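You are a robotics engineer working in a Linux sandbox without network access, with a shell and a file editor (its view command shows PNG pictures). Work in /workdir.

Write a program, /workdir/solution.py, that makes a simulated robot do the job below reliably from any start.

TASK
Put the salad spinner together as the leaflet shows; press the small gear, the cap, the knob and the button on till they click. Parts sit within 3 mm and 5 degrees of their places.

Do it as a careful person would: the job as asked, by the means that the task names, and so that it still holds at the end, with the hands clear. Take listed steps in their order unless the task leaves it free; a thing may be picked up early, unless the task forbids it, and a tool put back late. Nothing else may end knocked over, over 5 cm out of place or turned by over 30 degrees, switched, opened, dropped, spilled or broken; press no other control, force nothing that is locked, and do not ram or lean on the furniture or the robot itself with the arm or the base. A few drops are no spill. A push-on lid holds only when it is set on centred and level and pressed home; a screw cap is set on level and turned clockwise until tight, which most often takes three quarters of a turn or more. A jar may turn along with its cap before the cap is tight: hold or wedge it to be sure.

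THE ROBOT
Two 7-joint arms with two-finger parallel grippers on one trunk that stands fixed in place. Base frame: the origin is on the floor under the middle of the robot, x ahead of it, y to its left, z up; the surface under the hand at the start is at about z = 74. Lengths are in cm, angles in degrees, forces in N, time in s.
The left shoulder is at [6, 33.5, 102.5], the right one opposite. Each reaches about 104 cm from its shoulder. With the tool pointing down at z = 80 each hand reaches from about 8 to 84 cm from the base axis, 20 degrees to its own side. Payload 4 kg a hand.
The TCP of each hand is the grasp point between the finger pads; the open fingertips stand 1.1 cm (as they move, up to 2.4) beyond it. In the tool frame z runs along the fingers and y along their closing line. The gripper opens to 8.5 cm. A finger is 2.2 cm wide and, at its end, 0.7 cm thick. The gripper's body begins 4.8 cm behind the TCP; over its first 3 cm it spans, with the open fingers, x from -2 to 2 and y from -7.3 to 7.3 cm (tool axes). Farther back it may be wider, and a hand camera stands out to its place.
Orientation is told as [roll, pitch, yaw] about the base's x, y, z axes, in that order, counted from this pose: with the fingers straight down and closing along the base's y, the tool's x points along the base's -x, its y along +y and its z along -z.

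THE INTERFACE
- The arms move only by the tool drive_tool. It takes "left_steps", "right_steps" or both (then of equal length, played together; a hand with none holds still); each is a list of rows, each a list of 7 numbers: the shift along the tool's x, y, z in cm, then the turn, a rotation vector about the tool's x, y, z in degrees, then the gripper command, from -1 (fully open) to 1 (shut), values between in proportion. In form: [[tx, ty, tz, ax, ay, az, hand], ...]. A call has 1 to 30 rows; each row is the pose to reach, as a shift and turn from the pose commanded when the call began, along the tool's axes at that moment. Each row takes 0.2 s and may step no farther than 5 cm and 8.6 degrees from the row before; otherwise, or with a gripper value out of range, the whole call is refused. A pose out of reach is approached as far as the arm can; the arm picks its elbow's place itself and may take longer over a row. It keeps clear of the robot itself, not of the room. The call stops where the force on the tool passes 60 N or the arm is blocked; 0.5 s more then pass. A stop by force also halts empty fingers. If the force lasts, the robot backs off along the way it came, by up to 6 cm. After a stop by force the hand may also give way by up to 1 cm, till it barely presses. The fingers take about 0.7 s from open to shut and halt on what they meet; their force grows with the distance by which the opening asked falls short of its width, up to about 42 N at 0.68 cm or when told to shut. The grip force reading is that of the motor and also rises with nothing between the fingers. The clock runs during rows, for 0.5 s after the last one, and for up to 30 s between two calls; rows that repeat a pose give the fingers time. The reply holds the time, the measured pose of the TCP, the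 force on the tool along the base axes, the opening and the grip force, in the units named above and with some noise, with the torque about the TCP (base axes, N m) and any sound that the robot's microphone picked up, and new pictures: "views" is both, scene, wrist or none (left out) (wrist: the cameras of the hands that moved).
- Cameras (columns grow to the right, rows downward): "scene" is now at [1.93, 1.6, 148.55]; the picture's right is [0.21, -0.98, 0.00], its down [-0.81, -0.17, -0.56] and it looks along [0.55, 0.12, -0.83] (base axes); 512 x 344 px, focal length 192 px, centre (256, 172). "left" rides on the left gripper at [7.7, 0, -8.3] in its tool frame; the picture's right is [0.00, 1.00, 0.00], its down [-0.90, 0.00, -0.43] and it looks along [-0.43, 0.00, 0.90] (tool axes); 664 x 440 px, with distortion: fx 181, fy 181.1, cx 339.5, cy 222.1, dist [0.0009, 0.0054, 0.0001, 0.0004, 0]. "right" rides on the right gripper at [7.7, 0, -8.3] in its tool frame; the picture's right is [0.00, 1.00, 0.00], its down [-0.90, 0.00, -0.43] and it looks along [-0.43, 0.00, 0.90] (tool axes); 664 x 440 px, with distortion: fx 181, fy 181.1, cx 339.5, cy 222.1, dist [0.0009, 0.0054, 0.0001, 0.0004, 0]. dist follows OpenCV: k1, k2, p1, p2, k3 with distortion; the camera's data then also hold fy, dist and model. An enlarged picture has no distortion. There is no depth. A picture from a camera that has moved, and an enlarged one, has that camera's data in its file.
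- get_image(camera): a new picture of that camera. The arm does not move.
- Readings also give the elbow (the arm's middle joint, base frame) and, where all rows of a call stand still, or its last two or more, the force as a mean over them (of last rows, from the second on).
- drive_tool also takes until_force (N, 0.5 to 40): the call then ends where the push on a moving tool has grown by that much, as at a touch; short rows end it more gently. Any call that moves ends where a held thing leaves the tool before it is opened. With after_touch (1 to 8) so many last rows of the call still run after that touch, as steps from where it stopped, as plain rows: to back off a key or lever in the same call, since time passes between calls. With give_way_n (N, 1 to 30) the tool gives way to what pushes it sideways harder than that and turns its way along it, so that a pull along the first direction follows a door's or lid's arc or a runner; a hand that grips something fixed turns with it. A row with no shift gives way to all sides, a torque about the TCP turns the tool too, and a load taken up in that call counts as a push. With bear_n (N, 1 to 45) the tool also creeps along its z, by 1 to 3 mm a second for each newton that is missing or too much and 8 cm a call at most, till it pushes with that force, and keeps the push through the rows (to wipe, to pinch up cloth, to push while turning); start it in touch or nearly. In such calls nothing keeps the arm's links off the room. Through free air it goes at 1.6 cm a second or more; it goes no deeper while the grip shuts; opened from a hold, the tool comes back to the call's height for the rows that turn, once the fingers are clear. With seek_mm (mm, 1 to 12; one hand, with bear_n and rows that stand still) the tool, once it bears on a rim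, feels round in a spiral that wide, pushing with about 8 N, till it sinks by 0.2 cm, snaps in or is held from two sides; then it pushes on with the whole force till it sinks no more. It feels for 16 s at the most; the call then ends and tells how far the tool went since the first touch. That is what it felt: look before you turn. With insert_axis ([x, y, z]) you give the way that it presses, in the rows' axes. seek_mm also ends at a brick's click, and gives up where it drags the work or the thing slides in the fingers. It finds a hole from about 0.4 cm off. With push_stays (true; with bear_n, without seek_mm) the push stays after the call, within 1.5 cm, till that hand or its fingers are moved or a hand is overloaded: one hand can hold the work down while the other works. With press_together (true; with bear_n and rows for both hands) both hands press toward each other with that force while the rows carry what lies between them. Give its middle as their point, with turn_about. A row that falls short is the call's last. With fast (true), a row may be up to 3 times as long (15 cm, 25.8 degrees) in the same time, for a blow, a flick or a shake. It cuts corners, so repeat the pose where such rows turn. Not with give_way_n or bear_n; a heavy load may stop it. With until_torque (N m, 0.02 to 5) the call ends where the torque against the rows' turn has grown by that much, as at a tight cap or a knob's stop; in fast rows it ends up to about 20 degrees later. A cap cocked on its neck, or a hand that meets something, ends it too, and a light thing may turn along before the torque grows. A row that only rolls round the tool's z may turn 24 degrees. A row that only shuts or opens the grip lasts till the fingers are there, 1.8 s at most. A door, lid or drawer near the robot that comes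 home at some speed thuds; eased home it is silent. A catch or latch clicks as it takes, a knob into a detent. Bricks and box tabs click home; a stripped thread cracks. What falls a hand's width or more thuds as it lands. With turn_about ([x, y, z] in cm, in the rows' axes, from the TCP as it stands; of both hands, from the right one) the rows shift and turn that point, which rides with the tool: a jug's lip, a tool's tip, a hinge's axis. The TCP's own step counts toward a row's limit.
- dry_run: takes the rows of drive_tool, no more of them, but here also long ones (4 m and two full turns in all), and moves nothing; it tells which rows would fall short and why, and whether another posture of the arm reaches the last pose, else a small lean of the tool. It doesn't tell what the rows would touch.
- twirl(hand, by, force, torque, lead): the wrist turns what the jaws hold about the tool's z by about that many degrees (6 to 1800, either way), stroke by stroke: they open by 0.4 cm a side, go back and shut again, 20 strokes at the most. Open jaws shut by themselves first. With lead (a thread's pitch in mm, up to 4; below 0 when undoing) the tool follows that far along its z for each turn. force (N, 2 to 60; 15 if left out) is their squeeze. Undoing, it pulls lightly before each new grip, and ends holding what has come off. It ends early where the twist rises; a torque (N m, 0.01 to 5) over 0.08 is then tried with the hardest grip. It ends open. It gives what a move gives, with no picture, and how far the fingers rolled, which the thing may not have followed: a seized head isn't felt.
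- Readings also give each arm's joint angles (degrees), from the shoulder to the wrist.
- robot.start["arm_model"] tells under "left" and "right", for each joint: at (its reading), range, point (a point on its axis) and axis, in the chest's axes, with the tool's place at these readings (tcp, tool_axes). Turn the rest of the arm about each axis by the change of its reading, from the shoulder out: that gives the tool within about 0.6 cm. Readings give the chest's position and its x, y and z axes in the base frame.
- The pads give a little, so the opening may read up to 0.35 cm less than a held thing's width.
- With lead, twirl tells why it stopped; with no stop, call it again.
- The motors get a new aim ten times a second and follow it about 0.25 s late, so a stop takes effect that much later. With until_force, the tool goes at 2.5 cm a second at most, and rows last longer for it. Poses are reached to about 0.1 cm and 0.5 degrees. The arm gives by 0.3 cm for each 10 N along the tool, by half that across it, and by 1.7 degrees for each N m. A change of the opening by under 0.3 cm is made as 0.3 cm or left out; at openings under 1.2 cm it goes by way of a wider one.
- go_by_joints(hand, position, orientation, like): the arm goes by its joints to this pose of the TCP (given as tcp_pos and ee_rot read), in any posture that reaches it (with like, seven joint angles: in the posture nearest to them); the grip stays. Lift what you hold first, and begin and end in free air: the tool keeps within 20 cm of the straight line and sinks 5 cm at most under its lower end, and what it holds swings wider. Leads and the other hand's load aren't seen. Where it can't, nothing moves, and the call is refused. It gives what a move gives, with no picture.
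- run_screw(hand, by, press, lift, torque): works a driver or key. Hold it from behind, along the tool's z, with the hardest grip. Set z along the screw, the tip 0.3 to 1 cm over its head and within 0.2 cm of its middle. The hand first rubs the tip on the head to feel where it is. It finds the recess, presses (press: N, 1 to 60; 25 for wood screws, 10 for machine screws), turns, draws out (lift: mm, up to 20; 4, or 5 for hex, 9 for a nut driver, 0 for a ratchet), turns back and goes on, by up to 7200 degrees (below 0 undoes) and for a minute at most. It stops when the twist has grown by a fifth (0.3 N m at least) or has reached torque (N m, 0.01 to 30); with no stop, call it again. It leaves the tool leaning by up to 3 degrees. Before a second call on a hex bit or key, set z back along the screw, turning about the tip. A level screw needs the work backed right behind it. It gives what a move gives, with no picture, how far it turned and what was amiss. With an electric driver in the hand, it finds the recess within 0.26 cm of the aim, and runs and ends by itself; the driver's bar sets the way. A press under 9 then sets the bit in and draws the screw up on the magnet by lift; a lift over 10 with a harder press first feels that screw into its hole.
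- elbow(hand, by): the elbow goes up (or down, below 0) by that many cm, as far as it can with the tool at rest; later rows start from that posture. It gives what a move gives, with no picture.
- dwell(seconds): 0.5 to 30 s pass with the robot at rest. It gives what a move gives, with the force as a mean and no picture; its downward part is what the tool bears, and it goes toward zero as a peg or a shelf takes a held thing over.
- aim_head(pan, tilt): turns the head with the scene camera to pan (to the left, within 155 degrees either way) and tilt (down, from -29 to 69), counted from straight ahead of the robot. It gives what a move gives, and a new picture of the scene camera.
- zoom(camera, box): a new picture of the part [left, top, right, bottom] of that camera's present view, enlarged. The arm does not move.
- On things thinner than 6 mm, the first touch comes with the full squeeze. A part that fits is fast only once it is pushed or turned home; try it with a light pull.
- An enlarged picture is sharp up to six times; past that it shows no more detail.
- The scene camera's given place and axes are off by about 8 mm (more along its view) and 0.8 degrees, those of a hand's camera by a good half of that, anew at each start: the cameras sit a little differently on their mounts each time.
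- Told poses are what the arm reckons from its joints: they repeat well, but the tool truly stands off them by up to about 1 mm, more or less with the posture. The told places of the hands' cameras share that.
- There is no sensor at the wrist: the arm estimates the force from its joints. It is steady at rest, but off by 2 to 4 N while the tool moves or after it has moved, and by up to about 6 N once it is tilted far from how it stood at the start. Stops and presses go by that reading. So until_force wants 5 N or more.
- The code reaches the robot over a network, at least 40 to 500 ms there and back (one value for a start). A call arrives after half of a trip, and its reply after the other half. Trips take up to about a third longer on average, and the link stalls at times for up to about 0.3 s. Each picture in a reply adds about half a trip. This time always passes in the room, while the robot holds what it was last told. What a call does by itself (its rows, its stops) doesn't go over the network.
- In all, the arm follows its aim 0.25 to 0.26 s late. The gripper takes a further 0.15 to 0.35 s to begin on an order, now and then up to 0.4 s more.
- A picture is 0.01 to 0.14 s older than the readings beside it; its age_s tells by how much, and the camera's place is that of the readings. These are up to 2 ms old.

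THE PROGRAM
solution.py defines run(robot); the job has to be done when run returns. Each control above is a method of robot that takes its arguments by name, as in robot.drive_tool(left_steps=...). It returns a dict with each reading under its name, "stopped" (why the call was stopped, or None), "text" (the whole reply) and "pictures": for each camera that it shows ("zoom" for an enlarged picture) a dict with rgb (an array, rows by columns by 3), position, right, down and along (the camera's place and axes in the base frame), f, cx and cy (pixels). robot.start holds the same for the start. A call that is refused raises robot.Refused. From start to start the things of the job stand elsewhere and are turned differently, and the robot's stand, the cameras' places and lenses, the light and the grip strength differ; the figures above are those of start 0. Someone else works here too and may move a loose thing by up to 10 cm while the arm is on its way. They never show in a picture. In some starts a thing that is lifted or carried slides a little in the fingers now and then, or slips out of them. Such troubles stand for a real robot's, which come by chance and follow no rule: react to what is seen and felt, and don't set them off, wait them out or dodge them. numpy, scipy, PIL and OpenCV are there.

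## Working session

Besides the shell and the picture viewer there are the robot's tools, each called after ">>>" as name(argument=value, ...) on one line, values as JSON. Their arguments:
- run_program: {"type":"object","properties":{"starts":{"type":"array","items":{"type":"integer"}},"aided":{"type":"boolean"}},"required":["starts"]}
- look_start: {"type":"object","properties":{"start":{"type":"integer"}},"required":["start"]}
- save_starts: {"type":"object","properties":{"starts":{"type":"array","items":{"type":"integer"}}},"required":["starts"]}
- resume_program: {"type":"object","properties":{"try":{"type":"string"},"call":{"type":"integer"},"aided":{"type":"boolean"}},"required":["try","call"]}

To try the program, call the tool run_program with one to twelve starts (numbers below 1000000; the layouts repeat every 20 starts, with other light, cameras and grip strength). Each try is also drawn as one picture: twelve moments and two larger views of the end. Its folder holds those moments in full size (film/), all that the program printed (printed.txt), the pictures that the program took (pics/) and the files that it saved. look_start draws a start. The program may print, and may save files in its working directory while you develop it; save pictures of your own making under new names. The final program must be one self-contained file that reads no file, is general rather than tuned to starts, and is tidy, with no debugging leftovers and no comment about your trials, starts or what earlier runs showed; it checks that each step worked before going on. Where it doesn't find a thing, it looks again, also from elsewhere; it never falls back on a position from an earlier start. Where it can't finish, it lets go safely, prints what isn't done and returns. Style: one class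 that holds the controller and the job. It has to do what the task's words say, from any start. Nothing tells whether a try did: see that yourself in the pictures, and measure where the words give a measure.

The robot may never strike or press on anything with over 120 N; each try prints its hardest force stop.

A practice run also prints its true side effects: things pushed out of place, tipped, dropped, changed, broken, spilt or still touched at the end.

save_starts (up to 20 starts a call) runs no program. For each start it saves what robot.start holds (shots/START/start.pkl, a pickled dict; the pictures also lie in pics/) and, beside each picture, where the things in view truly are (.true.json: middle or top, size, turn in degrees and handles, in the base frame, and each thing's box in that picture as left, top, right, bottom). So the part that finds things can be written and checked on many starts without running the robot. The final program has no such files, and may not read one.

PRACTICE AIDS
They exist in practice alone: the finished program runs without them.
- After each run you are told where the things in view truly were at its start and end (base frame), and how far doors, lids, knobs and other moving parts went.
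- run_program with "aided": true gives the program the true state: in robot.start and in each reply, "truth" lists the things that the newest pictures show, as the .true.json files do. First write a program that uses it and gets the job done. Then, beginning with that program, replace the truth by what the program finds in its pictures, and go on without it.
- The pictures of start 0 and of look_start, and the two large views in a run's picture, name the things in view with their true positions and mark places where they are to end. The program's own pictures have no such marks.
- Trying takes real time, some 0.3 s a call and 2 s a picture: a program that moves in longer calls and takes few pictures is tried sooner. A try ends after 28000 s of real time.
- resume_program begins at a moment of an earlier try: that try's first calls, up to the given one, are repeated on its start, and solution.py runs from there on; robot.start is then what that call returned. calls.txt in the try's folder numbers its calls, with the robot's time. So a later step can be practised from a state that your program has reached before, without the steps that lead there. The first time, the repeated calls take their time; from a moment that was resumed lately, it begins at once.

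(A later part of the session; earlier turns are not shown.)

```bash
cd /workdir; cat src/m_motion.py src/n_seeing.py src/z_run.py
```

```text
class SpinnerJob:
    """The controller of both arms and the assembly job.

    One hand works at a time while the other rests.  A step that goes wrong raises RuntimeError;
    the job then frees the hand, looks again and repeats the step.
    """

    def __init__(self, robot):
        self.robot = robot
        self.reading = robot.start
        self.hand = "left"
        self.yaw = {hand: robot.start[hand + "_ee_rot"][2] for hand in SIDE}
        self.grip = {hand: -1.0 for hand in SIDE}
        self.mount = {camera: np.zeros(6) for camera in (*SIDE, "scene")}
        self.lens = {hand: self.lens_of(robot.start["pictures"][hand], self.tool(hand)) for hand in SIDE}
        self.calibrated = set()
        self.wood = {}
        self.table = None
        self.work_area = None
        self.leaflet = np.zeros((0, 3))
        self.where = {}
        self.measured = set()
        self.built = []
        self.clicked = set()
        self.held = None
        self.floor = {}
        self.bumps = []
        self.step = None
        self.attempt = 0
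        self.mishaps = Counter()

    # ------------------------------------------------------------------------------- readings
    def pose(self, hand=None):
        hand = hand or self.hand
        return np.array([*self.reading[hand + "_tcp_pos"], *self.reading[hand + "_ee_rot"][:2],
                         self.yaw[hand]], float)

    def tool(self, hand=None):
        return tool_frame(self.pose(hand))

    def opening(self):
        return float(self.reading[self.hand + "_gripper_width"])

    def upward_force(self):
        return float(self.reading[self.hand + "_force"][2])

    def note(self, reply):
        """Keep a reply's readings, with the yaws counted on through whole turns, and its click."""
        self.reading = reply
        for hand in SIDE:
            self.yaw[hand] += wrap(reply[hand + "_ee_rot"][2] - self.yaw[hand])
        if any(sound in str(reply.get("heard")) for sound in ("snap", "click")):
            self.clicked.add(self.step)
        return reply

    # --------------------------------------------------------------------------------- motion
    def rows(self, poses):
        here, rows, last = inverse(self.tool()), [], np.zeros(3)
        for pose in poses:
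            there = compose(here, tool_frame(pose))
            rotvec = Rotation.from_matrix(there.R).as_rotvec(degrees=True)
            other_way = rotvec * (1 - 360 / max(np.linalg.norm(rotvec), 1e-9))
            last = min(rotvec, other_way, key=lambda v: np.linalg.norm(v - last) + 1e3 * (not v.any()))
            rows.append([*map(float, there.p), *map(float, last), self.grip[self.hand]])
        return rows

    def drive(self, rows, **options):
        return self.note(self.robot.drive_tool(**{self.hand + "_steps": rows}, **options))

    def move(self, *poses, step=3.5, **options):
        """Go through the poses along straight lines; tell whether nothing stopped the tool."""
        path = between([self.pose(), *poses], step, 7.5)
        while path:
            turned = np.abs(np.array(path)[:, 3:] - self.pose()[3:]).sum(axis=1)
            count = min([30, *np.flatnonzero(turned > 160)[:1]])
            if self.drive(self.rows(path[:count]), **options)["stopped"]:
                return False
            path = path[count:]
            if path and np.linalg.norm((path[0] - self.pose())[:3]) > 4.8:
                path = between([self.pose(), path[0]], step, 7.5) + path[1:]
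        return True

    def go(self, *poses, within=0.4, **options):
        """Go through the poses in free air and end within so many cm of the last."""
        for _ in range(4):
            if not self.move(*poses, **options):
                raise RuntimeError("a move was stopped: " + self.reading["stopped"])
            miss, poses = np.abs(self.pose() - poses[-1]), poses[-1:]
            if miss[:3].max() < within and miss[3:].max() < 0.2 + 4 * within:
                return
        if miss[:3].max() > 0.4 or miss[3:].max() > 2:
            raise RuntimeError("a pose was out of reach")

    def feel(self, pose, force=7):
        """Creep to the pose until the tool meets something; give the distance that is left."""
        self.move(pose, step=0.25, until_force=force)
        return float(np.linalg.norm((self.pose() - pose)[:3]))

    def set_opening(self, width):
        self.grip[self.hand] = float(np.clip(1 - 2 * width / FULL_OPENING, -1, 1))
        self.drive([[0.0] * 6 + [self.grip[self.hand]]] * 3)

    def standing(self, *ignored):
        """The frames of the known parts, but for those named and the one in the hand."""
        ignored = (*ignored, self.held and self.held.name)
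        return {name: frame for name, frame in self.where.items() if name not in ignored}

    def obstacles(self, *ignored):
        """Points on all that stands about."""
        parts = [place(frame, SURFACES[name]) for name, frame in self.standing(*ignored).items()]
        return np.vstack([self.leaflet, np.zeros((1, 3)), *parts])

    def is_free(self, tool, obstacles, margin):
        """Whether the hand and its load keep this far from the obstacles, and above loose parts."""
        tallest = max([1.0 if self.held else 3.3,
                       *(PARTS[name].height for name in self.standing(*self.built))])
        lowest = place(tool, hand_corners(self.opening()))[..., 2].min()
        gap = hand_gap(tool, self.opening(), obstacles)
        if self.held:
            load = compose(tool, self.held.frame)
            lowest = min(lowest, lowest_point(self.held.name, load))
            gap = min(gap, part_gap(self.held.name, load, obstacles))
        return gap > margin and lowest > TABLE + tallest + 1.2

    def route(self, start, goal):
        """The poses that lead from over the start to over the goal, above all obstacles."""
        obstacles = self.obstacles()
        for height in np.arange(max(start[2], goal[2]), 116, 1.5):
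            up, over = raised(self.hand, start, height), raised(self.hand, goal, height)
            path = [up, *between([up, over], 1.5, 7)]
            if all(self.is_free(tool_frame(pose), obstacles, 2.0) for pose in path):
                return self.lowered(path, obstacles, start[2], goal[2]) if self.held else [up, over]
        raise RuntimeError("there is no free way")

    def lowered(self, path, obstacles, first, last):
        """The level path let down as far as the obstacles allow, with gentle slopes."""
        path, index = np.array(path), np.arange(len(path))
        for pose in path:
            below = moved(tool_frame(pose), -0.75 * UP)
            while reaches(self.hand, below) and self.is_free(below, obstacles, 2.0):
                pose[2], below = below.p[2], moved(below, -0.75 * UP)
        path[[0, -1], 2] = np.maximum(path[[0, -1], 2], [first, last])
        path[:, 2] = np.max(path[:, 2] - 2.0 * np.maximum(np.abs(index[:, None] - index) - 1, 0), axis=1)
        return list(path)

    def travel(self, tool, within=0.4):
        """Go to the tool frame over everything in the way, and come down to it with care."""
        if self.reading[self.hand + "_elbow"][2] < SHOULDER_HEIGHT + 5:
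            self.note(self.robot.elbow(hand=self.hand, by=15))
        goal, step = pose_of(self.hand, tool), 1.6 if self.held else 3.5
        path = self.route(self.pose(), goal)
        if path[-1][2] > goal[2] + 0.5:
            self.go(path[0], *path, within=1.0, step=step)
            self.go(goal, within=within, step=1.0, until_force=14)
        else:
            self.go(path[0], *path[:-1], goal, within=within, step=step)

    def can_follow(self, tools):
        """Ask the arm whether it can go from here to each of the tool frames in turn."""
        poses = [self.pose()]
        for tool in tools:
            goal = pose_of(self.hand, tool)
            height = max(poses[-1][2], goal[2]) + 6
            poses += [raised(self.hand, poses[-1], height), raised(self.hand, goal, height), goal]
        reply = self.robot.dry_run(**{self.hand + "_steps": self.rows(between(poses, 100, 45)[:30])})
        return "every row is in reach" in reply["text"]

    def rest(self):
        """Draw the hand back to its side and bring the arm into its usual posture."""
        rest, shoulder = REST_POSE[self.hand], SHOULDER[self.hand]
        if np.abs(self.pose() - rest).max() < 2:
            return
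        for ahead in (0, 5, 10):
            here = self.pose() + [ahead, 0, 0, 0, 0, 0]
            above = raised(self.hand, here * [1, 1, 1, 0, 0, 1], max(here[2], rest[2]))
            nearer = np.array([*shoulder + 38 * unit(here[:2] - shoulder), 108, *above[3:]])
            self.move(raised(self.hand, here, min(here[2] + 12, above[2])), above, above, nearer)
            if self.pose()[2] > rest[2] - 3:
                break
        else:
            raise RuntimeError("the hand could not be drawn back")
        self.note(self.robot.go_by_joints(hand=self.hand, position=rest[:3].tolist(),
                                          orientation=rest[3:].tolist(), like=REST_JOINTS))
        self.yaw[self.hand] = rest[5] + wrap(self.yaw[self.hand] - rest[5])

    def use(self, hand):
        """Work with this hand from now on; tell whether that is a change."""
        if hand == self.hand:
            return False
        self.rest()
        self.hand = hand
        return True

    def use_nearest(self, *points):
        """Change hands if the points are out of easy reach and the other hand is better placed."""
        def strain(hand):
            spans = [np.linalg.norm(point[:2] - SHOULDER[hand]) for point in points]
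            return (max(66, *spans, *(90 - span for span in spans)) - (hand == self.hand)
                    + 3 * int(self.mishaps[self.step, hand]))
        return self.use(min(SIDE, key=strain))


    # -------------------------------------------------------------------------------- cameras
    @staticmethod
    def lens_of(picture, carrier):
        """A camera's data in the frame that carries it."""
        axes = np.array([picture["right"], picture["down"], picture["along"]], float)
        return SimpleNamespace(eye=local(carrier, picture["position"]), axes=axes @ carrier.R,
                               f=picture["f"], centre=np.array([picture["cx"], picture["cy"]]),
                               size=np.array(picture["rgb"].shape[1::-1], float))

    def look(self, centre, radius, camera=None):
        """An enlarged picture of the ball about the centre, as far as the camera sees it."""
        camera = camera or self.hand
        lens, tool = self.lens[camera], self.tool() if camera in SIDE else None
        middle = (np.asarray(centre) if tool is None else local(tool, centre)) - lens.eye
        ball = middle @ lens.axes.T + radius * np.array([[1, 0, 0], [0, 1, 0], [-1, 0, 0], [0, -1, 0]])
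        pixels = np.clip(ball[:, :2] / np.maximum(ball[:, 2:], 1.0) * lens.f + lens.centre, 0, lens.size)
        low, high = pixels.min(axis=0), pixels.max(axis=0)
        half = lens.size / 2 * min(max(*(1.15 * (high - low) / lens.size), 1 / MAX_ZOOM), 1)
        mid = np.clip((low + high) / 2, half, lens.size - half)
        box = [int(round(v)) for v in (*(mid - half), *(mid + half))]
        picture = self.robot.zoom(camera=camera, box=box)["pictures"]["zoom"]
        return make_view(picture, self.mount[camera], tool, self.opening())

    def view_from(self, tool):
        """What the hand camera's view would be with the tool in this frame, without a picture."""
        lens = self.lens[self.hand]
        return SimpleNamespace(**{**vars(lens), "eye": place(tool, lens.eye), "axes": lens.axes @ tool.R.T},
                               tool=tool, opening=self.opening())

    def others(self, *names):
        """The shapes and frames of the measured parts that may hide some of these."""
        return [(SHAPES[other], frame) for other, frame in self.standing(*names).items()
                if other in self.measured and np.linalg.norm(frame.p - self.where[names[0]].p) < 25]

    def viewpoints(self, name, distance, R=None, twist=None):
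        """Two tool frames that show the part well and from far apart."""
        part, lens, middle = PARTS[name], self.lens[self.hand], middle_of(name, self.where[name])
        obstacles, others = self.obstacles(), self.others(name)
        if R is None:
            twist = twist or (90, 125, 55, 160)[self.attempt % 4]
            yaw = azimuth(middle[:2] - SHOULDER[self.hand]) + SIDE[self.hand] * twist
            R = tool_frame([0, 0, 0, 0, 0, yaw]).R
        probes = middle + (part.height / 2 + 0.1) * UP + np.array(
            [share * part.radius * heading(angle) for share in (0.3, 1.05) for angle in range(0, 360, 30)])
        options = []
        for extra, slant, bearing in itertools.product((0, 4, 9, 15), (14, 27, 40), range(0, 360, 30)):
            way = turn_z(bearing) @ turn([0, np.radians(slant), 0]) @ UP
            eye = middle + (distance + extra) * way
            tool = Frame(R, eye - R @ lens.eye)
            if reaches(self.hand, tool) and self.is_free(tool, obstacles, 2.5):
                view = self.view_from(tool)
                margin = in_picture(view, project(view, probes), 40).mean()
                seen = in_sight(view, probes, others).mean()
                options.append((seen + 0.3 * margin - 0.012 * extra, way, tool))
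        if len(options) < 2:
            return []
        pair = max(itertools.combinations(options, 2), key=lambda pair: pair[0][0] + pair[1][0]
                   - max(pair[0][1] @ pair[1][1], 0.55) * 1.5)
        return sorted((tool for _, _, tool in pair), key=lambda t: np.linalg.norm(t.p - self.tool().p))

    def views_of(self, name, doubt, distance=None, **attitude):
        """Two pictures of the part, whose place is known within the doubt; none if it is too far."""
        part, views = PARTS[name], []
        radius = np.hypot(part.radius, part.height / 2)
        for tool in self.viewpoints(name, distance or 16 + 1.1 * radius, **attitude):
            self.travel(tool, within=1.0)
            views.append(self.look(middle_of(name, self.where[name]), radius + doubt))
        return views

    # ---------------------------------------------------------------------------------- finding
    def survey(self):
        """Look over the table with the head camera; give the possible places of every part."""
        self.rest()
        picture = self.robot.aim_head(pan=0, tilt=56)["pictures"]["scene"]
        self.lens["scene"] = self.lens_of(picture, upright(0, 0, 0))
        wide = make_view(picture, self.mount["scene"])
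        views = [wide] + [self.look([48, y, TABLE], 25, "scene") for y in (-28, 30)]
        plan = plan_view(views, wood_colour(wide))
        leaflet = leaflet_area(plan)
        self.leaflet, self.table = leaflet_points(leaflet), table_area(plan) & ~leaflet
        found = {}
        for name in SURVEY_ORDER:
            small = [frames[0].p for other, frames in found.items() if frames and is_small(other)]
            near = np.median(small, axis=0) if small else None
            found[name] = sightings(plan, name, self.table, self.where, near)
            if name == "bowl" and len(found[name]) > 1 and not self.built:
                view = self.look(np.mean([frame.p for frame in found[name]], axis=0), 25, "scene")
                found[name].sort(key=lambda frame: -merit(fit_large([view], "bowl", frame)))
            if found[name] and name not in self.measured and name not in self.built:
                self.where[name] = found[name][0]
        return found

    def scan(self, point):
        """Look down on the table about the point with the hand camera."""
        outward = point[:2] - SHOULDER[self.hand]
        span, yaw = np.linalg.norm(outward), azimuth(outward) + SIDE[self.hand] * 90
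        R = tool_frame([0, 0, 0, 0, 0, yaw]).R
        eye = np.array([*SHOULDER[self.hand] + np.clip(span, 34, 60) * unit(outward), TABLE + 29])
        tool, obstacles = Frame(R, eye - R @ self.lens[self.hand].eye), self.obstacles()
        while not self.is_free(tool, obstacles, 3.0) and tool.p[2] < 112:
            tool = moved(tool, UP)
        self.travel(tool, within=1.0)
        view = self.look([*point[:2], TABLE], 20)
        self.wood.setdefault(self.hand, wood_colour(view))
        return view

    def places_in(self, view, name, point):
        """Where the view suggests that the part is, on the table or on top of the spinner."""
        wood, known = self.wood[self.hand], self.standing(name)
        if name in self.built:
            return sightings(plan_view([view], wood, self.where[name].p[2]), name, self.table, {}, point)
        found = sightings(plan_view([view], wood), name, self.table, known, point)
        if self.built and not self.blends_in(name):
            deck, radius = self.deck(), PARTS["lid"].radius
            spinner = np.linalg.norm(MAP_GRID - deck[:2], axis=2) < radius
            above = [frame for frame in sightings(plan_view([view], wood, deck[2]), name, spinner, known)
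                     if np.linalg.norm(frame.p - deck) < radius]
            found = above + found if np.linalg.norm((point - deck)[:2]) < radius else found + above
        return found

    def blends_in(self, name):
        """Whether the part could lie on the lid without showing by its colour."""
        return "lid" in self.built and name not in self.built and PARTS[name].colour == PARTS["lid"].colour

    def places_on_lid(self, name):
        self.use_nearest(self.where["lid"].p)
        views = self.views_of("lid", 1.0)
        return views and outline_sightings(views, self.wood[self.hand], name, self.spinner_shape(),
                                           self.where["lid"])

    def points_to_search(self, name):
        if name in self.where:
            yield self.where[name].p
        for frame in self.survey()[name]:
            yield frame.p
        last = self.where[name].p if name in self.where else self.tool().p
        yield from sorted((np.array([x, y, TABLE]) for x in (36, 62) for y in (-34, -8, 18, 44)),
                          key=lambda point: np.linalg.norm(point - last))

    def places_to_try(self, name, any_hand):
        """Places where the part may be, from views ever farther afield."""
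        for count, point in enumerate(self.points_to_search(name)):
            if any_hand:
                self.use_nearest(point)
            yield from self.places_in(self.scan(point), name, point)
            if count == 0 and self.blends_in(name):
                yield from self.places_on_lid(name)

    def search(self, name, check, any_hand=True):
        """Look for the part until the check accepts a place."""
        tried = []
        for frame in self.places_to_try(name, any_hand):
            if all(np.linalg.norm(frame.p - other.p) > 2 for other in tried) and self.has_room(name, frame):
                tried.append(frame)
                before = dict(self.where)
                self.suppose(name, frame)
                if check(name):
                    return
                self.where = before
                if len(tried) == MOST_PLACES:
                    break
        self.mishaps[self.step, self.hand] += 3
        raise RuntimeError(f"the {name} was not found")

    def locate(self, name):
        """Measure the part with the working hand, wherever it is now."""
        if name not in self.where or not self.measure(name):
            self.measured.discard(name)
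            self.search(name, self.measure)

    def calibrate(self, name):
        """Find how the hand camera sits on its mount, from a flat part that lies on the table."""
        views = self.views_of(name, 2.5, twist=45)
        views += self.views_of(name, 2.5, distance=20, twist=135)
        views += self.views_of(name, 2.5, twist=225)
        if len(views) < 4:
            return False
        fit = fit_large(views, name, self.where[name], mount=np.zeros(6), **ON_TABLE)
        if fit.support < 0.45:
            return False
        self.mount[self.hand] = fit.mount
        self.record(name, fit.frame)
        return True

    # -------------------------------------------------------------------------------- measuring
    def top_part(self):
        """The large part that is uppermost on the spinner."""
        return [name for name in self.built if PARTS[name].radius > 5][-1]

    def deck(self):
        return deck_of(self.top_part(), self.where[self.top_part()])

    def suppose(self, name, frame):
        """Take the part to be in this frame; the parts built together with it move along."""
        if name in self.built:
            shift = (frame.p - self.where[name].p) * [1, 1, 0]
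            self.where.update({other: moved(self.where[other], shift) for other in self.built})
        self.where[name] = frame

    def record(self, name, frame):
        self.suppose(name, frame)
        self.measured.add(name)

    def measure(self, name):
        """Fit the part near its recorded place; tell whether the pictures bear the fit out."""
        views = self.views_of(name, 1.5 if name in self.measured else 3.0)
        if not views:
            return False
        found = []
        for fit in self.fits_of(name, views):
            if is_sound(fit) and fit.confirmed > 38 and self.could_be(name, fit.frame, views):
                found.append(fit)
                if is_sound(fit, 0.7):
                    break
        if found:
            self.record(name, max(found, key=merit).frame)
        return bool(found)

    def has_room(self, name, frame):
        """Whether the part in this frame would be above the table and in front of the leaflet."""
        x, y, _ = middle_of(name, frame)
        foot = self.leaflet[np.abs(self.leaflet[:, 1] - y) < 2, 0].min(initial=np.inf)
        return lowest_point(name, frame) > TABLE - 0.6 and x < foot - 1.5

    def could_be(self, name, frame, views):
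        """Whether the part has room in this frame, and its colour there in the views."""
        return self.has_room(name, frame) and (name == "bowl" or 0.25 < colour_share(
            views, self.wood[self.hand], name, frame, self.others(name)))

    def fits_of(self, name, views):
        """Fits of the part to the views: as it is thought to stand, then however it may lie."""
        guess, others = self.where[name], self.others(name)
        if name == "bowl":
            yield fit_large(views, name, guess, others, **ON_TABLE)
        elif not is_small(name):
            yield fit_large(views, name, guess, others)
        elif name in self.measured:
            yield either_end(views, name, guess, others, 0.08)
        if name != "bowl" and name not in self.built:
            middle = middle_of(name, guess)
            for centre in colour_centre(views, self.wood[self.hand], name, middle), middle:
                fit = search_pose(views, name, centre, others)
                ends = fit.frame, end_for_end(name, fit.frame)
                yield fit if is_small(name) else max(
                    (fit_large(views, name, frame, others, 0.5) for frame in ends), key=merit)

    def spinner_shape(self):
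        """The uppermost large part with all that is built on it, as one shape in its frame."""
        top = self.top_part()
        return [SimpleNamespace(**{**vars(solid), "at": local(self.where[top], place(frame, solid.at))})
                for name, frame in self.where.items() if name in self.built[self.built.index(top):]
                for solid in SHAPES[name]]

    def measure_base(self, name, attitude):
        """Measure the built part that this one goes on, with the tool in the given attitude."""
        base, top = STEPS[name].base, self.top_part()
        target = top if base in self.built[:self.built.index(top)] else base
        views = self.views_of(target, 1.5, R=attitude) or self.views_of(target, 1.5)
        whole = views and fit_shape(views, self.spinner_shape(), self.where[top], (1, 1, 0.2, 1, 3), 1.2,
                                    self.others(*self.built))
        if not views or not is_sound(whole):
            self.measured.discard(top)
            raise RuntimeError("the spinner is no longer where it was")
        self.record(top, whole.frame)
        fit = fit_large(views, base, self.where[base], self.others(base), shift=0.15, rise=0.2, tilt=1)
        if is_sound(fit):
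            self.where[base] = fit.frame

    def check_spinner(self):
        """Make sure that the spinner has stayed in place, as far as the hand's load lets it be seen."""
        top, load = self.top_part(), (SHAPES[self.held.name], self.where[self.held.name])
        view = self.look(middle_of(top, self.where[top]), PARTS[top].radius + 2)
        fit = fit_shape([view], self.spinner_shape(), self.where[top], (0.2, 0.2, 0.1, 0.5, 1), 0.2, [load])
        if fit.expected > 40 and (fit.support < 0.42 or np.linalg.norm(fit.frame.p - self.where[top].p) > 0.7):
            self.measured.discard(top)
            raise RuntimeError("the spinner is no longer where it was")

    def fit_here(self, name, guess, alternatives=()):
        """Fit the part in one picture from where the hand is, else from the alternative guesses."""
        part, others = PARTS[name], self.others(name)
        view = self.look(middle_of(name, guess), np.hypot(part.radius, part.height / 2) + 1.2)

        def fit_from(frame, leeway):
            return fit_shape([view], SHAPES[name], frame, (leeway,) * 3 + (12 * leeway,) * 2, leeway,
                             others, windows=(9, 7, 5, 4, 3, 2))

        near, wider = fit_from(guess, 0.15), [fit_from(guess, 0.9)]
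        if not is_sound(near, 0.7):
            wider += [fit_from(frame, 0.45) for frame in alternatives]
        best = max(wider, key=merit)
        return best if merit(best) > merit(near) + 0.05 * near.expected else near


def run(robot):
    SpinnerJob(robot).run()
```

```bash
cd /workdir; cat src/d_fit.py src/e_find.py
```

```text
# ------------------------------------------------------------------------- fitting model edges
def aimed(view, mount):
    """The view with its told place and axes corrected by the mount's error."""
    return SimpleNamespace(**{**vars(view), "eye": view.told_eye + view.told_axes.T @ mount[3:],
                              "axes": turn(mount[:3]) @ view.told_axes})


def project(view, points):
    q = (np.asarray(points, float) - view.eye) @ view.axes.T
    return q[..., :2] / np.maximum(q[..., 2:], 1e-3) * view.f + view.centre


def ray(view, pixel):
    return unit(np.append((np.asarray(pixel) - view.centre) / view.f, 1.0) @ view.axes)


def in_picture(view, pixels, margin=4):
    return np.all((pixels > margin) & (pixels < view.size - 1 - margin), axis=-1)


def behind_solids(points, eye, shape):
    """Which points the shape hides from the eye, all in the shape's frame."""
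    hidden = np.zeros(len(points), bool)
    dx, dy, dz = (eye - points).T[:, :, None]
    for solid in shape:
        if solid.clear:
            continue
        x, y, z = (points - solid.at).T[:, :, None]
        (r0, z0), (r1, z1) = solid.corners[:-1].T, solid.corners[1:].T
        with np.errstate(all="ignore"):
            t = (z0 - z) / dz
            r = np.hypot(x + t * dx, y + t * dy)
            hit = (z0 == z1) & (t > 0) & (t < 1) & ((r - r0) * (r - r1) < 0)
            slope = (r1 - r0) / (z1 - z0)
            radius, growth = r0 + slope * (z - z0), slope * dz
            a, b = dx * dx + dy * dy - growth ** 2, x * dx + y * dy - radius * growth
            root = np.sqrt(b * b - a * (x * x + y * y - radius ** 2))
            for t in ((-b - root) / a, (-b + root) / a):
                hit |= (t > 0) & (t < 1) & ((z + t * dz - z0) * (z + t * dz - z1) < 0)
        hidden |= hit.any(axis=1)
    return hidden


def behind_hand(view, points, margin=0.04):
    """Which points the camera's own gripper hides."""
    if view.tool is None:
        return np.zeros(len(points), bool)
    boxes = hand_boxes(view.opening)[:-3]
    eye = local(view.tool, view.eye)
    way = (local(view.tool, points) - eye)[:, None, :]
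    with np.errstate(all="ignore"):
        low, high = (boxes[:, 0] - margin - eye) / way, (boxes[:, 1] + margin - eye) / way
    enter, leave = np.minimum(low, high).max(axis=2), np.maximum(low, high).min(axis=2)
    return np.any((enter < leave) & (leave > 0) & (enter < 1), axis=1)


def model_edges(shape, eye, spacing):
    """Points and tangents along the rings and outlines that the shape shows to the eye."""
    points, tangents, normals = [], [], []

    def add(solid, radius, height, angle, tangent, normal):
        c, s = np.cos(angle), np.sin(angle)
        points.append(np.column_stack([radius * c, radius * s, height + 0 * c]) + solid.at)
        tangents.append(np.column_stack([tangent[0] * c - tangent[1] * s,
                                         tangent[0] * s + tangent[1] * c, tangent[2] + 0 * c]))
        normals.append(np.column_stack([normal[0] * c, normal[0] * s, normal[1] + 0 * c]))

    for solid in shape:
        steps = np.diff(solid.corners, axis=0)
        lengths = np.linalg.norm(steps, axis=1)
        outward = steps[:, ::-1] * [1, -1] / lengths[:, None]
        e = eye - solid.at
        for i in np.flatnonzero(solid.kinds):
            radius, height = solid.corners[i]
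            count = int(np.clip(2 * np.pi * radius / spacing, 14, 140))
            angle = (np.arange(count) + 0.5) * 2 * np.pi / count
            before, after = outward[i - 1] if i else [0, 0.5], outward[min(i, len(steps) - 1)]
            if solid.kinds[i] == ROUND:
                way = np.column_stack([e[0] * np.cos(angle) + e[1] * np.sin(angle) - radius,
                                       np.full(count, e[2] - height)])
                angle = angle[(way @ before) * (way @ after) < 0]
            add(solid, radius, height, angle, (0, 1, 0), unit(before + after))
        for i in np.flatnonzero((solid.kinds[1:] != BLANK) & (outward[:, 0] > 0.2)):
            cosine = ((outward[i] @ solid.corners[i] - outward[i, 1] * e[2])
                      / (outward[i, 0] * np.hypot(e[0], e[1]) + 1e-9))
            count = int(min(lengths[i] * np.hypot(e[0], e[1]) / np.linalg.norm(e) / spacing, 40))
            if abs(cosine) < 1 and count:
                line = solid.corners[i] + np.outer((np.arange(count) + 0.5) / count, steps[i])
                for sign in (-1, 1):
                    angle = np.full(count, np.arctan2(e[1], e[0]) + sign * np.arccos(cosine))
                    add(solid, *line.T, angle, (steps[i, 0], 0, steps[i, 1]), outward[i])
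    points, tangents, normals = np.vstack(points), np.vstack(tangents), np.vstack(normals)
    seen = ~behind_solids(points + 0.012 * normals, eye, shape)
    return points[seen], tangents[seen]


def in_sight(view, points, others):
    """Which points the view shows, with other shapes standing about."""
    seen = in_picture(view, project(view, points)) & ~behind_hand(view, points)
    for shape, frame in others:
        seen &= ~behind_solids(local(frame, points), local(frame, view.eye), shape)
    return seen


def expected_edges(view, shape, frame, others=(), spacing=7):
    """Where the shape's edges should show: points in its frame, pixels and normals."""
    eye = local(frame, view.eye)
    points, tangents = model_edges(shape, eye, spacing * np.linalg.norm(eye) / view.f)
    world = place(frame, points)
    pixels = project(view, world)
    along = project(view, world + 0.01 * tangents @ frame.R.T) - pixels
    normals = along[:, ::-1] * [1, -1] / (np.linalg.norm(along, axis=1)[:, None] + 1e-12)
    seen = in_sight(view, world, others)
    return points[seen], pixels[seen], normals[seen]


def nearest_edges(view, pixels, normals, window):
    """Offset along each normal to the likeliest edge in the picture, and its weight."""
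    if not len(pixels):
        return np.zeros(0), np.zeros(0)
    steps = np.arange(-int(window) - 2, int(window) + 3)
    across = normals[:, ::-1] * [-1, 1]
    profile = 0.0
    for side in (-2, 0, 2):
        line = (pixels + side * across)[:, None, :] + steps[:, None] * normals[:, None, :]
        profile = profile + cv2.remap(view.image, line.astype(np.float32), None, cv2.INTER_LINEAR,
                                      borderMode=cv2.BORDER_REPLICATE) / 3
    slope = np.linalg.norm(profile[:, 2:] - profile[:, :-2], axis=2) / 2
    a, b, c = slope[:, :-2], slope[:, 1:-1], slope[:, 2:]
    peak = (b > a) & (b >= c)
    offsets = steps[2:-2] + np.where(peak, 0.5 * (a - c) / np.minimum(a - 2 * b + c, -1e-6), 0)
    weights = np.where(peak, b ** 3 / (b ** 3 + view.faint ** 3), 0)
    best = np.argmax(weights * np.exp(-0.5 * (offsets / (0.6 * window)) ** 2), axis=1)
    rows = np.arange(len(best))
    return offsets[rows, best], weights[rows, best]


def edge_maps(view):
    """How much each pixel looks like an edge, for eight directions of the edge's normal."""
    if not view.maps:
        gx, gy = (cv2.Sobel(view.image, cv2.CV_32F, *order) / 8 for order in ((1, 0), (0, 1)))
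        for k in range(8):
            c, s = float(np.cos(k * np.pi / 8)), float(np.sin(k * np.pi / 8))
            power, cross = ((gx * c + gy * s) ** 2).sum(axis=2), ((gy * c - gx * s) ** 2).sum(axis=2)
            edge = cv2.GaussianBlur(power / (power + 4 * cross + 3 * view.faint ** 2), (0, 0), 1.3)
            view.maps.append(np.pad(edge - cv2.GaussianBlur(edge, (0, 0), 5), MAP_BORDER))
    return view.maps


def direction_bins(normals):
    return np.round(np.arctan2(normals[:, 1], normals[:, 0]) * 8 / np.pi).astype(int) % 8


def shift_scores(view, pixels, normals, reach):
    """For each shift in the picture, how well the expected edges then lie on real ones."""
    maps = edge_maps(view)
    size = 2 * reach + 1
    total = np.zeros((size, size), np.float32)
    for (u, v), k in zip(np.round(pixels).astype(int) + MAP_BORDER - reach, direction_bins(normals)):
        total += maps[k][v:v + size, u:u + size]
    return total


def slide_and_scale(view, pixels, normals, leeway):
    """The expected edges, laid best on real ones; leeway is the doubt as a share of the range."""
    if not len(pixels):
        return pixels
    reach = min(int(leeway * view.f) + 1, MAP_BORDER - 20)
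    offsets = pixels - pixels.mean(axis=0)
    radius = np.linalg.norm(offsets, axis=1).max() + 1e-6
    steps = min(int(0.7 * leeway * radius / 2 + 0.5), 6)
    best, found = -np.inf, pixels
    for growth in np.arange(-steps, steps + 1) * 2 / radius:
        scores = shift_scores(view, pixels + growth * offsets, normals, reach)
        if scores.max() > best:
            v, u = np.unravel_index(np.argmax(scores), scores.shape)
            best, found = scores.max(), pixels + growth * offsets + [u - reach, v - reach]
    return found


def fit_shape(views, shape, guess, spread, search=0.0, others=(), mount=None, windows=(5, 4, 3, 3, 2)):
    """Fit the shape's frame to the edges in the views.

    spread gives how far the guess may be off: along x, y, z in cm, in tilt and in spin in degrees.
    search (cm) first slides the model over each picture.  With mount, the camera's mounting error
    is fitted too.  Each view may be off by the small error of the arm's own reckoning.
    The result's support is the share of the expected edges that the worst view confirms.
    """
    pivot = np.array([0.0, 0.0, np.mean([s.corners[:, 1].mean() for s in shape])])
    start = place(guess, pivot)
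    mount_spread = [1e-7] * 6 if mount is None else [0.012] * 3 + [0.6] * 3
    prior = np.concatenate([spread[:3], np.radians([spread[3], spread[3], spread[4]]), mount_spread,
                            [0.03 if len(views) > 1 else 1e-5] * (3 * len(views))])
    state = np.zeros(len(prior))

    def unpack():
        R = guess.R @ turn([state[3], state[4], 0]) @ turn([0, 0, state[5]])
        cameras = [aimed(v, v.mount if mount is None else mount + state[6:12]) for v in views]
        for k, camera in enumerate(cameras):
            camera.eye = camera.eye + state[12 + 3 * k:15 + 3 * k]
        return Frame(R, start + state[:3] - R @ pivot), cameras

    for window in ([0, 0] if search else []) + list(windows):
        frame, cameras = unpack()
        matches = []
        for camera in cameras:
            points, pixels, normals = expected_edges(camera, shape, frame, others)
            if window:
                offsets, weights = nearest_edges(camera, pixels, normals, window)
                found = pixels + offsets[:, None] * normals
            else:
                leeway = search / np.linalg.norm(start - camera.eye)
                found = slide_and_scale(camera, pixels, normals, leeway)
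                weights = np.ones(len(pixels))
            matches.append((points, found, normals, weights * 60 / max(len(points), 60)))
        for _ in range(3):
            frame, cameras = unpack()
            normal_matrix, gradient = np.diag(prior ** -2.0), state / prior ** 2
            for k, (camera, (points, found, normals, weights)) in enumerate(zip(cameras, matches)):
                world = place(frame, points)
                q = (world - camera.eye) @ camera.axes.T
                error = ((project(camera, world) - found) * normals).sum(axis=1)
                g = np.column_stack([normals, -(normals * q[:, :2]).sum(axis=1) / q[:, 2]])
                g *= camera.f / q[:, 2:]
                G = g @ camera.axes
                J = np.zeros((len(points), len(state)))
                J[:, :3], J[:, 12 + 3 * k:15 + 3 * k] = G, -G
                moment = np.cross(world - start - state[:3], G)
                J[:, 3:6] = moment @ np.column_stack([guess.R[:, :2], frame.R[:, 2]])
                J[:, 6:9], J[:, 9:12] = np.cross(q, g), -G @ camera.told_axes.T
                w = weights / (1 + (3 * error / (window or 60)) ** 2) / (1 if window else 25)
                normal_matrix += J.T @ (J * w[:, None])
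                gradient += J.T @ (w * error)
            state -= np.linalg.solve(normal_matrix, gradient)
    frame, cameras = unpack()
    confirmed, counts = [], []
    for camera in cameras:
        _, pixels, normals = expected_edges(camera, shape, frame, others)
        offsets, weights = nearest_edges(camera, pixels, normals, 2.5)
        confirmed.append(float((weights * np.exp(-0.5 * (offsets / 0.9) ** 2)).sum()))
        counts.append(len(pixels))
    return SimpleNamespace(frame=frame, mount=None if mount is None else mount + state[6:12],
                           support=min(c / max(n, 12) for c, n in zip(confirmed, counts)),
                           confirmed=sum(confirmed), expected=sum(counts), cameras=cameras,
                           strain=float(np.abs(state[12:]).max()))


def make_view(picture, mount, tool=None, opening=0.0):
    """A picture made ready for measuring, with the gripper that may be in the way."""
    u, _, vt = np.linalg.svd(np.array([picture["right"], picture["down"], picture["along"]], float))
    rgb = picture["rgb"].astype(np.float32)
    image = cv2.GaussianBlur(255 * (rgb / 255) ** 0.75, (0, 0), 0.9)
    grain = float(np.median(np.linalg.norm(image[:, 2:] - image[:, :-2], axis=2))) / 2
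    view = SimpleNamespace(rgb=rgb, image=image, faint=0.8 + 1.5 * grain, maps=[], f=picture["f"],
                           centre=np.array([picture["cx"], picture["cy"]]) - 0.5, mount=mount,
                           told_eye=np.array(picture["position"], float), told_axes=u @ vt,
                           size=np.array(rgb.shape[1::-1]), tool=tool, opening=opening)
    return aimed(view, mount)


# ------------------------------------------------------------------------------ finding by colour
def wood_colour(view):
    """The table's colour in a wide view; all other colours are judged against it."""
    grid = np.array([(x, y, TABLE) for x in range(30, 80) for y in range(-55, 56)], float)
    pixels = project(view, grid)
    u, v = pixels[in_picture(view, pixels) & ~behind_hand(view, grid)].astype(int).T
    colours = view.rgb[v, u] + 4
    red, blue = np.log(colours[:, ::2] / colours[:, 1:2]).T
    wooden = (red > -0.1) & (red < 0.5) & (blue > -1.0) & (blue < -0.25)
    return np.median(colours[wooden] if wooden.sum() > 20 else colours, axis=0)


def colour_maps(rgb, wood):
    """For each colour of the scene, how much each pixel shows it, from 0 to 1."""
    r, light, b = np.moveaxis(np.log((cv2.GaussianBlur(rgb, (0, 0), 0.8) + 4) / wood), 2, 0)
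    red, blue = r - light, b - light
    grey = (np.abs(red) < 0.45) & (blue > 0.2)
    dark = np.clip(light, -1.2, 0)
    wooden = np.float32((np.abs(red - 0.07) < 0.25) & (dark - 0.62 < blue) & (blue < 0.14) & (dark > -1.2))
    weight, shade = (cv2.blur(image, (61, 61)) for image in (wooden, wooden * dark))
    unshaded = light - shade / (weight + 0.1)
    maps = {"green": (red < -0.5) & (light > -1.3),
            "red": red > 0.55,
            "yellow": (blue < -0.9) & (red > -0.35) & (light > -0.2),
            "white": grey * np.clip((unshaded - 0.08) / 0.32, 0, 1),
            "grey": grey & (blue > 0.3) & (light > -0.35),
            "black": (grey | (light < -1.1)) * (red < 0.45) * np.clip(-2.2 * light - 0.5, 0, 1),
            "wood": wooden * (np.abs(unshaded + 0.1) < 0.6),
            "board": grey & (red < -0.2) & (blue > 0.36) & (np.abs(light + 0.15) < 0.42),
            "glass": (np.abs(red + 0.12) < 0.13) & (np.abs(blue - 0.25) < 0.15) & (np.abs(light) < 0.25)}
    return {name: image.astype(np.float32) for name, image in maps.items()}


def ring_mean(image, inner, outer):
    """The mean of the image over a ring about each pixel."""
    distance = np.hypot(*np.mgrid[-int(outer):int(outer) + 1, -int(outer):int(outer) + 1])
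    kernel = ((distance >= inner) & (distance <= outer)).astype(np.float32)
    return cv2.filter2D(image, -1, kernel / kernel.sum())


def patch_score(image, radius):
    """How much each pixel is the middle of a patch of this size that stands by itself."""
    return ring_mean(image, 0, radius) - ring_mean(image, 1.25 * radius + 4, 1.9 * radius + 6)


def sample(image, pixels):
    where = np.asarray(pixels, np.float32)
    values = cv2.remap(image, where.reshape(-1, where.shape[-2], 2), None, cv2.INTER_LINEAR)
    return values.reshape(where.shape[:-1] + image.shape[2:])


def plan_view(views, wood, floor=TABLE):
    """The views' colours as seen from above, laid out 1 cm over the floor; later views cover."""
    points, maps = np.dstack([MAP_GRID, np.full(MAP_GRID.shape[:2], floor + 1)]), {}
    for view in views:
        pixels = project(view, points)
        hidden = behind_hand(view, points[::4, ::4].reshape(-1, 3), 0.3).reshape(len(points) // 4, -1)
        seen = in_picture(view, pixels, 2) & ~np.kron(hidden, np.ones((4, 4), bool))
        for colour, image in colour_maps(view.rgb, wood).items():
            maps[colour] = np.where(seen, sample(image, pixels), maps.get(colour, np.float32(0)))
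    return SimpleNamespace(points=points, maps=maps, eye=views[0].eye, floor=floor)


def hull_area(pixels):
    """The part of a plan view within the convex hull of the pixels."""
    area = np.zeros(MAP_GRID.shape[:2], np.uint8)
    return cv2.fillConvexPoly(area, cv2.convexHull(np.int32(pixels)), 1) > 0


def table_area(plan):
    """The part of the plan view that the table covers."""
    spans = []
    for share in plan.maps["wood"].mean(axis=1), plan.maps["wood"].mean(axis=0):
        wooden = share > 0.45 * share.max()
        spans.append(np.logical_or.accumulate(wooden) & np.logical_or.accumulate(wooden[::-1])[::-1])
    return np.outer(*spans)


def leaflet_area(plan):
    """The part of the plan view that the standing leaflet covers."""
    paper = (plan.maps["white"] > 0.6).astype(np.uint8)
    paper = cv2.morphologyEx(paper, cv2.MORPH_CLOSE, np.ones((5, 5)))
    paper = cv2.morphologyEx(paper, cv2.MORPH_OPEN, np.ones((4, 4)))
    area = np.zeros(paper.shape, bool)
    for outline in cv2.findContours(paper, cv2.RETR_EXTERNAL, cv2.CHAIN_APPROX_SIMPLE)[0]:
        hull = cv2.convexHull(outline)
        if cv2.contourArea(hull) > 500 * MAP_SCALE ** 2 and hull[:, 0, 0].min() > 35 * MAP_SCALE:
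            area |= hull_area(hull)
    return area


def leaflet_points(area):
    """The leaflet as a wall that leans back from the near edge of its area."""
    foot = [row[covered][0] for row, covered in zip(MAP_GRID[::4], area[::4]) if covered.any()]
    return np.array([(x + 0.3 * rise, y, TABLE + 1 + rise)
                     for x, y in foot for rise in range(27)]).reshape(-1, 3)


def at_height(eye, points, height):
    """Where the lines from the eye through the points are at this height."""
    return eye + (points - eye) * (height - eye[2]) / np.minimum(points[..., 2:] - eye[2], -1)


def covered_area(plan, name, frame):
    """The part of the plan view that a part covers."""
    points = place(frame, surface_points([s for s in SHAPES[name] if not s.clear], 1.0))
    on_plan = at_height(plan.eye, points, plan.floor + 1)[:, :2]
    return hull_area((on_plan - MAP_GRID[0, 0]) * MAP_SCALE)


def sightings(plan, name, table, known, near=None, count=3):
    """Upright frames where the part may stand on the plan view's floor, the likeliest first.

    known holds the frames of parts that might be mistaken for it; near is where it is expected.
    """
    part = PARTS[name]
    radius, colour = part.patch * MAP_SCALE, plan.maps[part.colour]
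    score = patch_score(colour * (1 if part.patch > 4 else np.maximum(table, 0.3)), radius)
    if part.patch < 4:
        ground = ["glass"] if name == "bowl" else {"wood", "board", "green"} - {part.colour}
        around = np.max([plan.maps[kind] for kind in ground] + [~table], axis=0)
        share = ring_mean(around, 1.25 * radius + 4, 1.9 * radius + 10)
        score *= np.clip(1.4 * share, 0.2, 1)
    for other, frame in known.items():
        if other != name and {PARTS[other].colour, part.colour} in ({part.colour}, {"white", "grey"}):
            score *= 1 - 0.7 * covered_area(plan, other, frame)
    score *= np.maximum(table, 0.3)
    if near is not None:
        score /= 1 + (np.linalg.norm(MAP_GRID - near[:2], axis=2) / 40) ** 4
    found, least = [], max(0.4 * score.max(), 0.1)
    while len(found) < count and score.max() > least:
        v, u = np.unravel_index(np.argmax(score), score.shape)
        x, y, _ = at_height(plan.eye, plan.points[v, u], plan.floor + part.patch_height)
        found.append(upright(x, y, plan.floor))
        cv2.circle(score, (int(u), int(v)), int(radius + 2 * MAP_SCALE), 0, -1)
    return found


# -------------------------------------------------------------------------- searching for a pose
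def shrunk(view, factor):
    image = cv2.resize(view.image, None, fx=1 / factor, fy=1 / factor, interpolation=cv2.INTER_AREA)
    return SimpleNamespace(**{**vars(view), "image": image, "maps": [], "f": view.f / factor,
                              "centre": (view.centre + 0.5) / factor - 0.5,
                              "size": np.array(image.shape[1::-1])})


def cube(reach, step):
    line = np.arange(-reach, reach + step / 2, step)
    return np.stack(np.meshgrid(line, line, line), axis=-1).reshape(len(line) ** 2, -1, 3)


def colour_centre(views, wood, name, guess):
    """The point near the guess at which all the views show a patch of the part's colour."""
    scale = max(PARTS[name].radius / 3, 1)
    offsets, scores = scale * cube(3.6, 0.15), []
    grid = np.dstack(np.meshgrid(np.arange(-90, 91), np.arange(-90, 91))) * scale / 10
    for view in views:
        facing = turn_onto(UP, view.eye - guess)
        colour = colour_maps(view.rgb, wood)[PARTS[name].colour]
        image = sample(colour, project(view, guess + grid @ facing[:, :2].T))
        q, distance = offsets @ facing, np.linalg.norm(view.eye - guess)
        pixels = 90 + 10 / scale * q[..., :2] * distance / (distance - q[..., 2:])
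        scores.append(sample(patch_score(image, 11 / scale * PARTS[name].patch), pixels))
    score = (np.mean(scores, axis=0) + np.min(scores, axis=0)) * (guess[2] + offsets[..., 2] > TABLE + 0.5)
    return guess + offsets.reshape(-1, 3)[np.argmax(score)]


def colour_share(views, wood, name, frame, others):
    """How much of the part, taken to be in this frame, shows its colour."""
    middle, shares = middle_of(name, frame), []
    points = middle + 0.85 * (place(frame, SURFACES[name][::7]) - middle)
    kinds = {"white", "grey"} if PARTS[name].colour in ("white", "grey") else {PARTS[name].colour}
    for view in views:
        maps = colour_maps(view.rgb, wood)
        u, v = project(view, points[in_sight(view, points, others)]).astype(int).T
        shares += list(np.max([maps[kind][v, u] for kind in kinds], axis=0))
    return float(np.mean(shares)) if shares else 0.0


def merit(fit):
    return fit.confirmed - 0.45 * fit.expected


def is_sound(fit, share=0.55):
    """Whether every view, and this share of all the expected edges, bears the fit out."""
    return fit.support > 0.42 and fit.confirmed > share * fit.expected


def refine(views, name, guess, others=()):
    """Fit the part's main body from a rough guess, first in smaller pictures."""
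    shape, spread = SHAPES[name][:1], (*[0.3 * size_of(name)] * 3, 10, 1e-3)
    for factor in (2,) if is_small(name) else (4, 2):
        guess = fit_shape([shrunk(view, factor) for view in views], shape, guess, spread,
                          others=others, windows=(7, 6, 5, 4, 3)).frame
    return fit_shape(views, shape, guess, spread, others=others, windows=(7, 5, 4, 3, 2))


def either_end(views, name, guess, others, lead=0.0):
    """Fit the part as guessed, or end for end if that does better by the lead."""
    same, other = (refine(views, name, frame, others) for frame in (guess, end_for_end(name, guess)))
    return other if merit(other) > merit(same) + lead * same.expected else same


def coarse_views(views, name, middle):
    """The views on the scale at which the part is searched for near this point."""
    return [shrunk(view, size_of(name) * view.f / np.linalg.norm(middle - view.eye) / 16)
            for view in views]


def pose_trials(coarse, name, middle, axes, others):
    """For each axis, the frame near the middle in which the part lies best on edges, scored."""
    shape, shifts, slide = SHAPES[name][:1], size_of(name) * cube(1.3, 0.1), 38
    offsets = [project(view, middle + shifts) - project(view, middle) + slide for view in coarse]
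    for axis in axes:
        frame, score = frame_about(name, middle, axis), 0.0
        for view, offset in zip(coarse, offsets):
            _, pixels, normals = expected_edges(view, shape, frame, others, 3)
            score = score + sample(shift_scores(view, pixels, normals, slide), offset)
        yield score.max(), moved(frame, shifts.reshape(-1, 3)[np.argmax(score)])


def best_distinct(trials, count, differ):
    """The best frames of the scored ones that all differ from each other."""
    frames = []
    for _, frame in sorted(trials, key=lambda trial: -trial[0]):
        if len(frames) < count and all(differ(frame, other) for other in frames):
            frames.append(frame)
    return frames


def search_pose(views, name, middle, others=()):
    """The best fit of a part whose middle is about known, whichever way it lies."""
    trials = pose_trials(coarse_views(views, name, middle), name, middle, directions(300), others)
    starts = best_distinct(trials, 8, lambda a, b: angle_between(a.R[:, 2], b.R[:, 2]) > 22)
    best = max((refine(views, name, start, others) for start in starts), key=merit)
    return either_end(views, name, best.frame, others)


def outline_sightings(views, wood, name, shape, lid):
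    """Frames in which the part may lie on the lid, by the edges that the lid's shape leaves over."""
    floor = deck_of("lid", lid)
    coarse = coarse_views(views, name, floor)
    for view, full in zip(coarse, views):
        colour = cv2.resize(colour_maps(full.rgb, wood)[PARTS[name].colour], tuple(view.size))
        masks = [cv2.erode(colour, np.ones((7, 7))) for _ in range(8)]
        _, pixels, normals = expected_edges(view, shape, lid, spacing=2)
        for pixel, k in zip(np.int32(pixels), direction_bins(normals)):
            for step in (-1, 0, 1):
                cv2.circle(masks[(k + step) % 8], pixel.tolist(), 4, 0, -1)
        view.maps = [image * np.pad(mask, MAP_BORDER) for image, mask in zip(edge_maps(view), masks)]
    cells = [floor + [x, y, 1.6] for x, y in itertools.product(np.arange(-7.5, 8, 2.5), repeat=2)
             if np.hypot(x, y) < 9]
    trials = [trial for cell in cells
              for trial in pose_trials(coarse, name, cell, directions(120)[:60], [(shape, lid)])]
    return best_distinct(trials, 3, lambda a, b: np.linalg.norm(
        middle_of(name, a) - middle_of(name, b)) > 2.5)


def find_spin(views, name, frame, others):
    """The frame turned about its axis so that the part's posts lie on edges."""
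    shape = SHAPES[name]

    def score(spin):
        spun = Frame(frame.R @ turn_z(spin), frame.p)
        edges = [expected_edges(view, shape[1:], spun, [*others, (shape[:1], frame)]) for view in views]
        return sum(shift_scores(view, pixels, normals, 4).max()
                   for view, (_, pixels, normals) in zip(views, edges))

    return Frame(frame.R @ turn_z(max(range(0, 360, 3), key=score)), frame.p)


def fit_large(views, name, guess, others=(), shift=2.0, rise=0.4, tilt=4.0, mount=None):
    """Fit a large part that stands about as guessed, however it is turned about its axis."""
    shape, spread, search = SHAPES[name], (shift, shift, rise, tilt, 1e-3), 0.8 * shift
    if not shape[-1].at.any():
        return fit_shape(views, shape, guess, spread, search, others, mount)
    fit = fit_shape(views, shape[:1], guess, spread, search, others, mount)
    frame = find_spin(fit.cameras, name, fit.frame, others)
    starts = [Frame(frame.R @ turn_z(spin), frame.p) for spin in (0, -2.5, 2.5, -5, 5)]
    return max((fit_shape(views, shape, start, (*spread[:4], 3), 0, others, fit.mount)
                for start in starts), key=merit)
```

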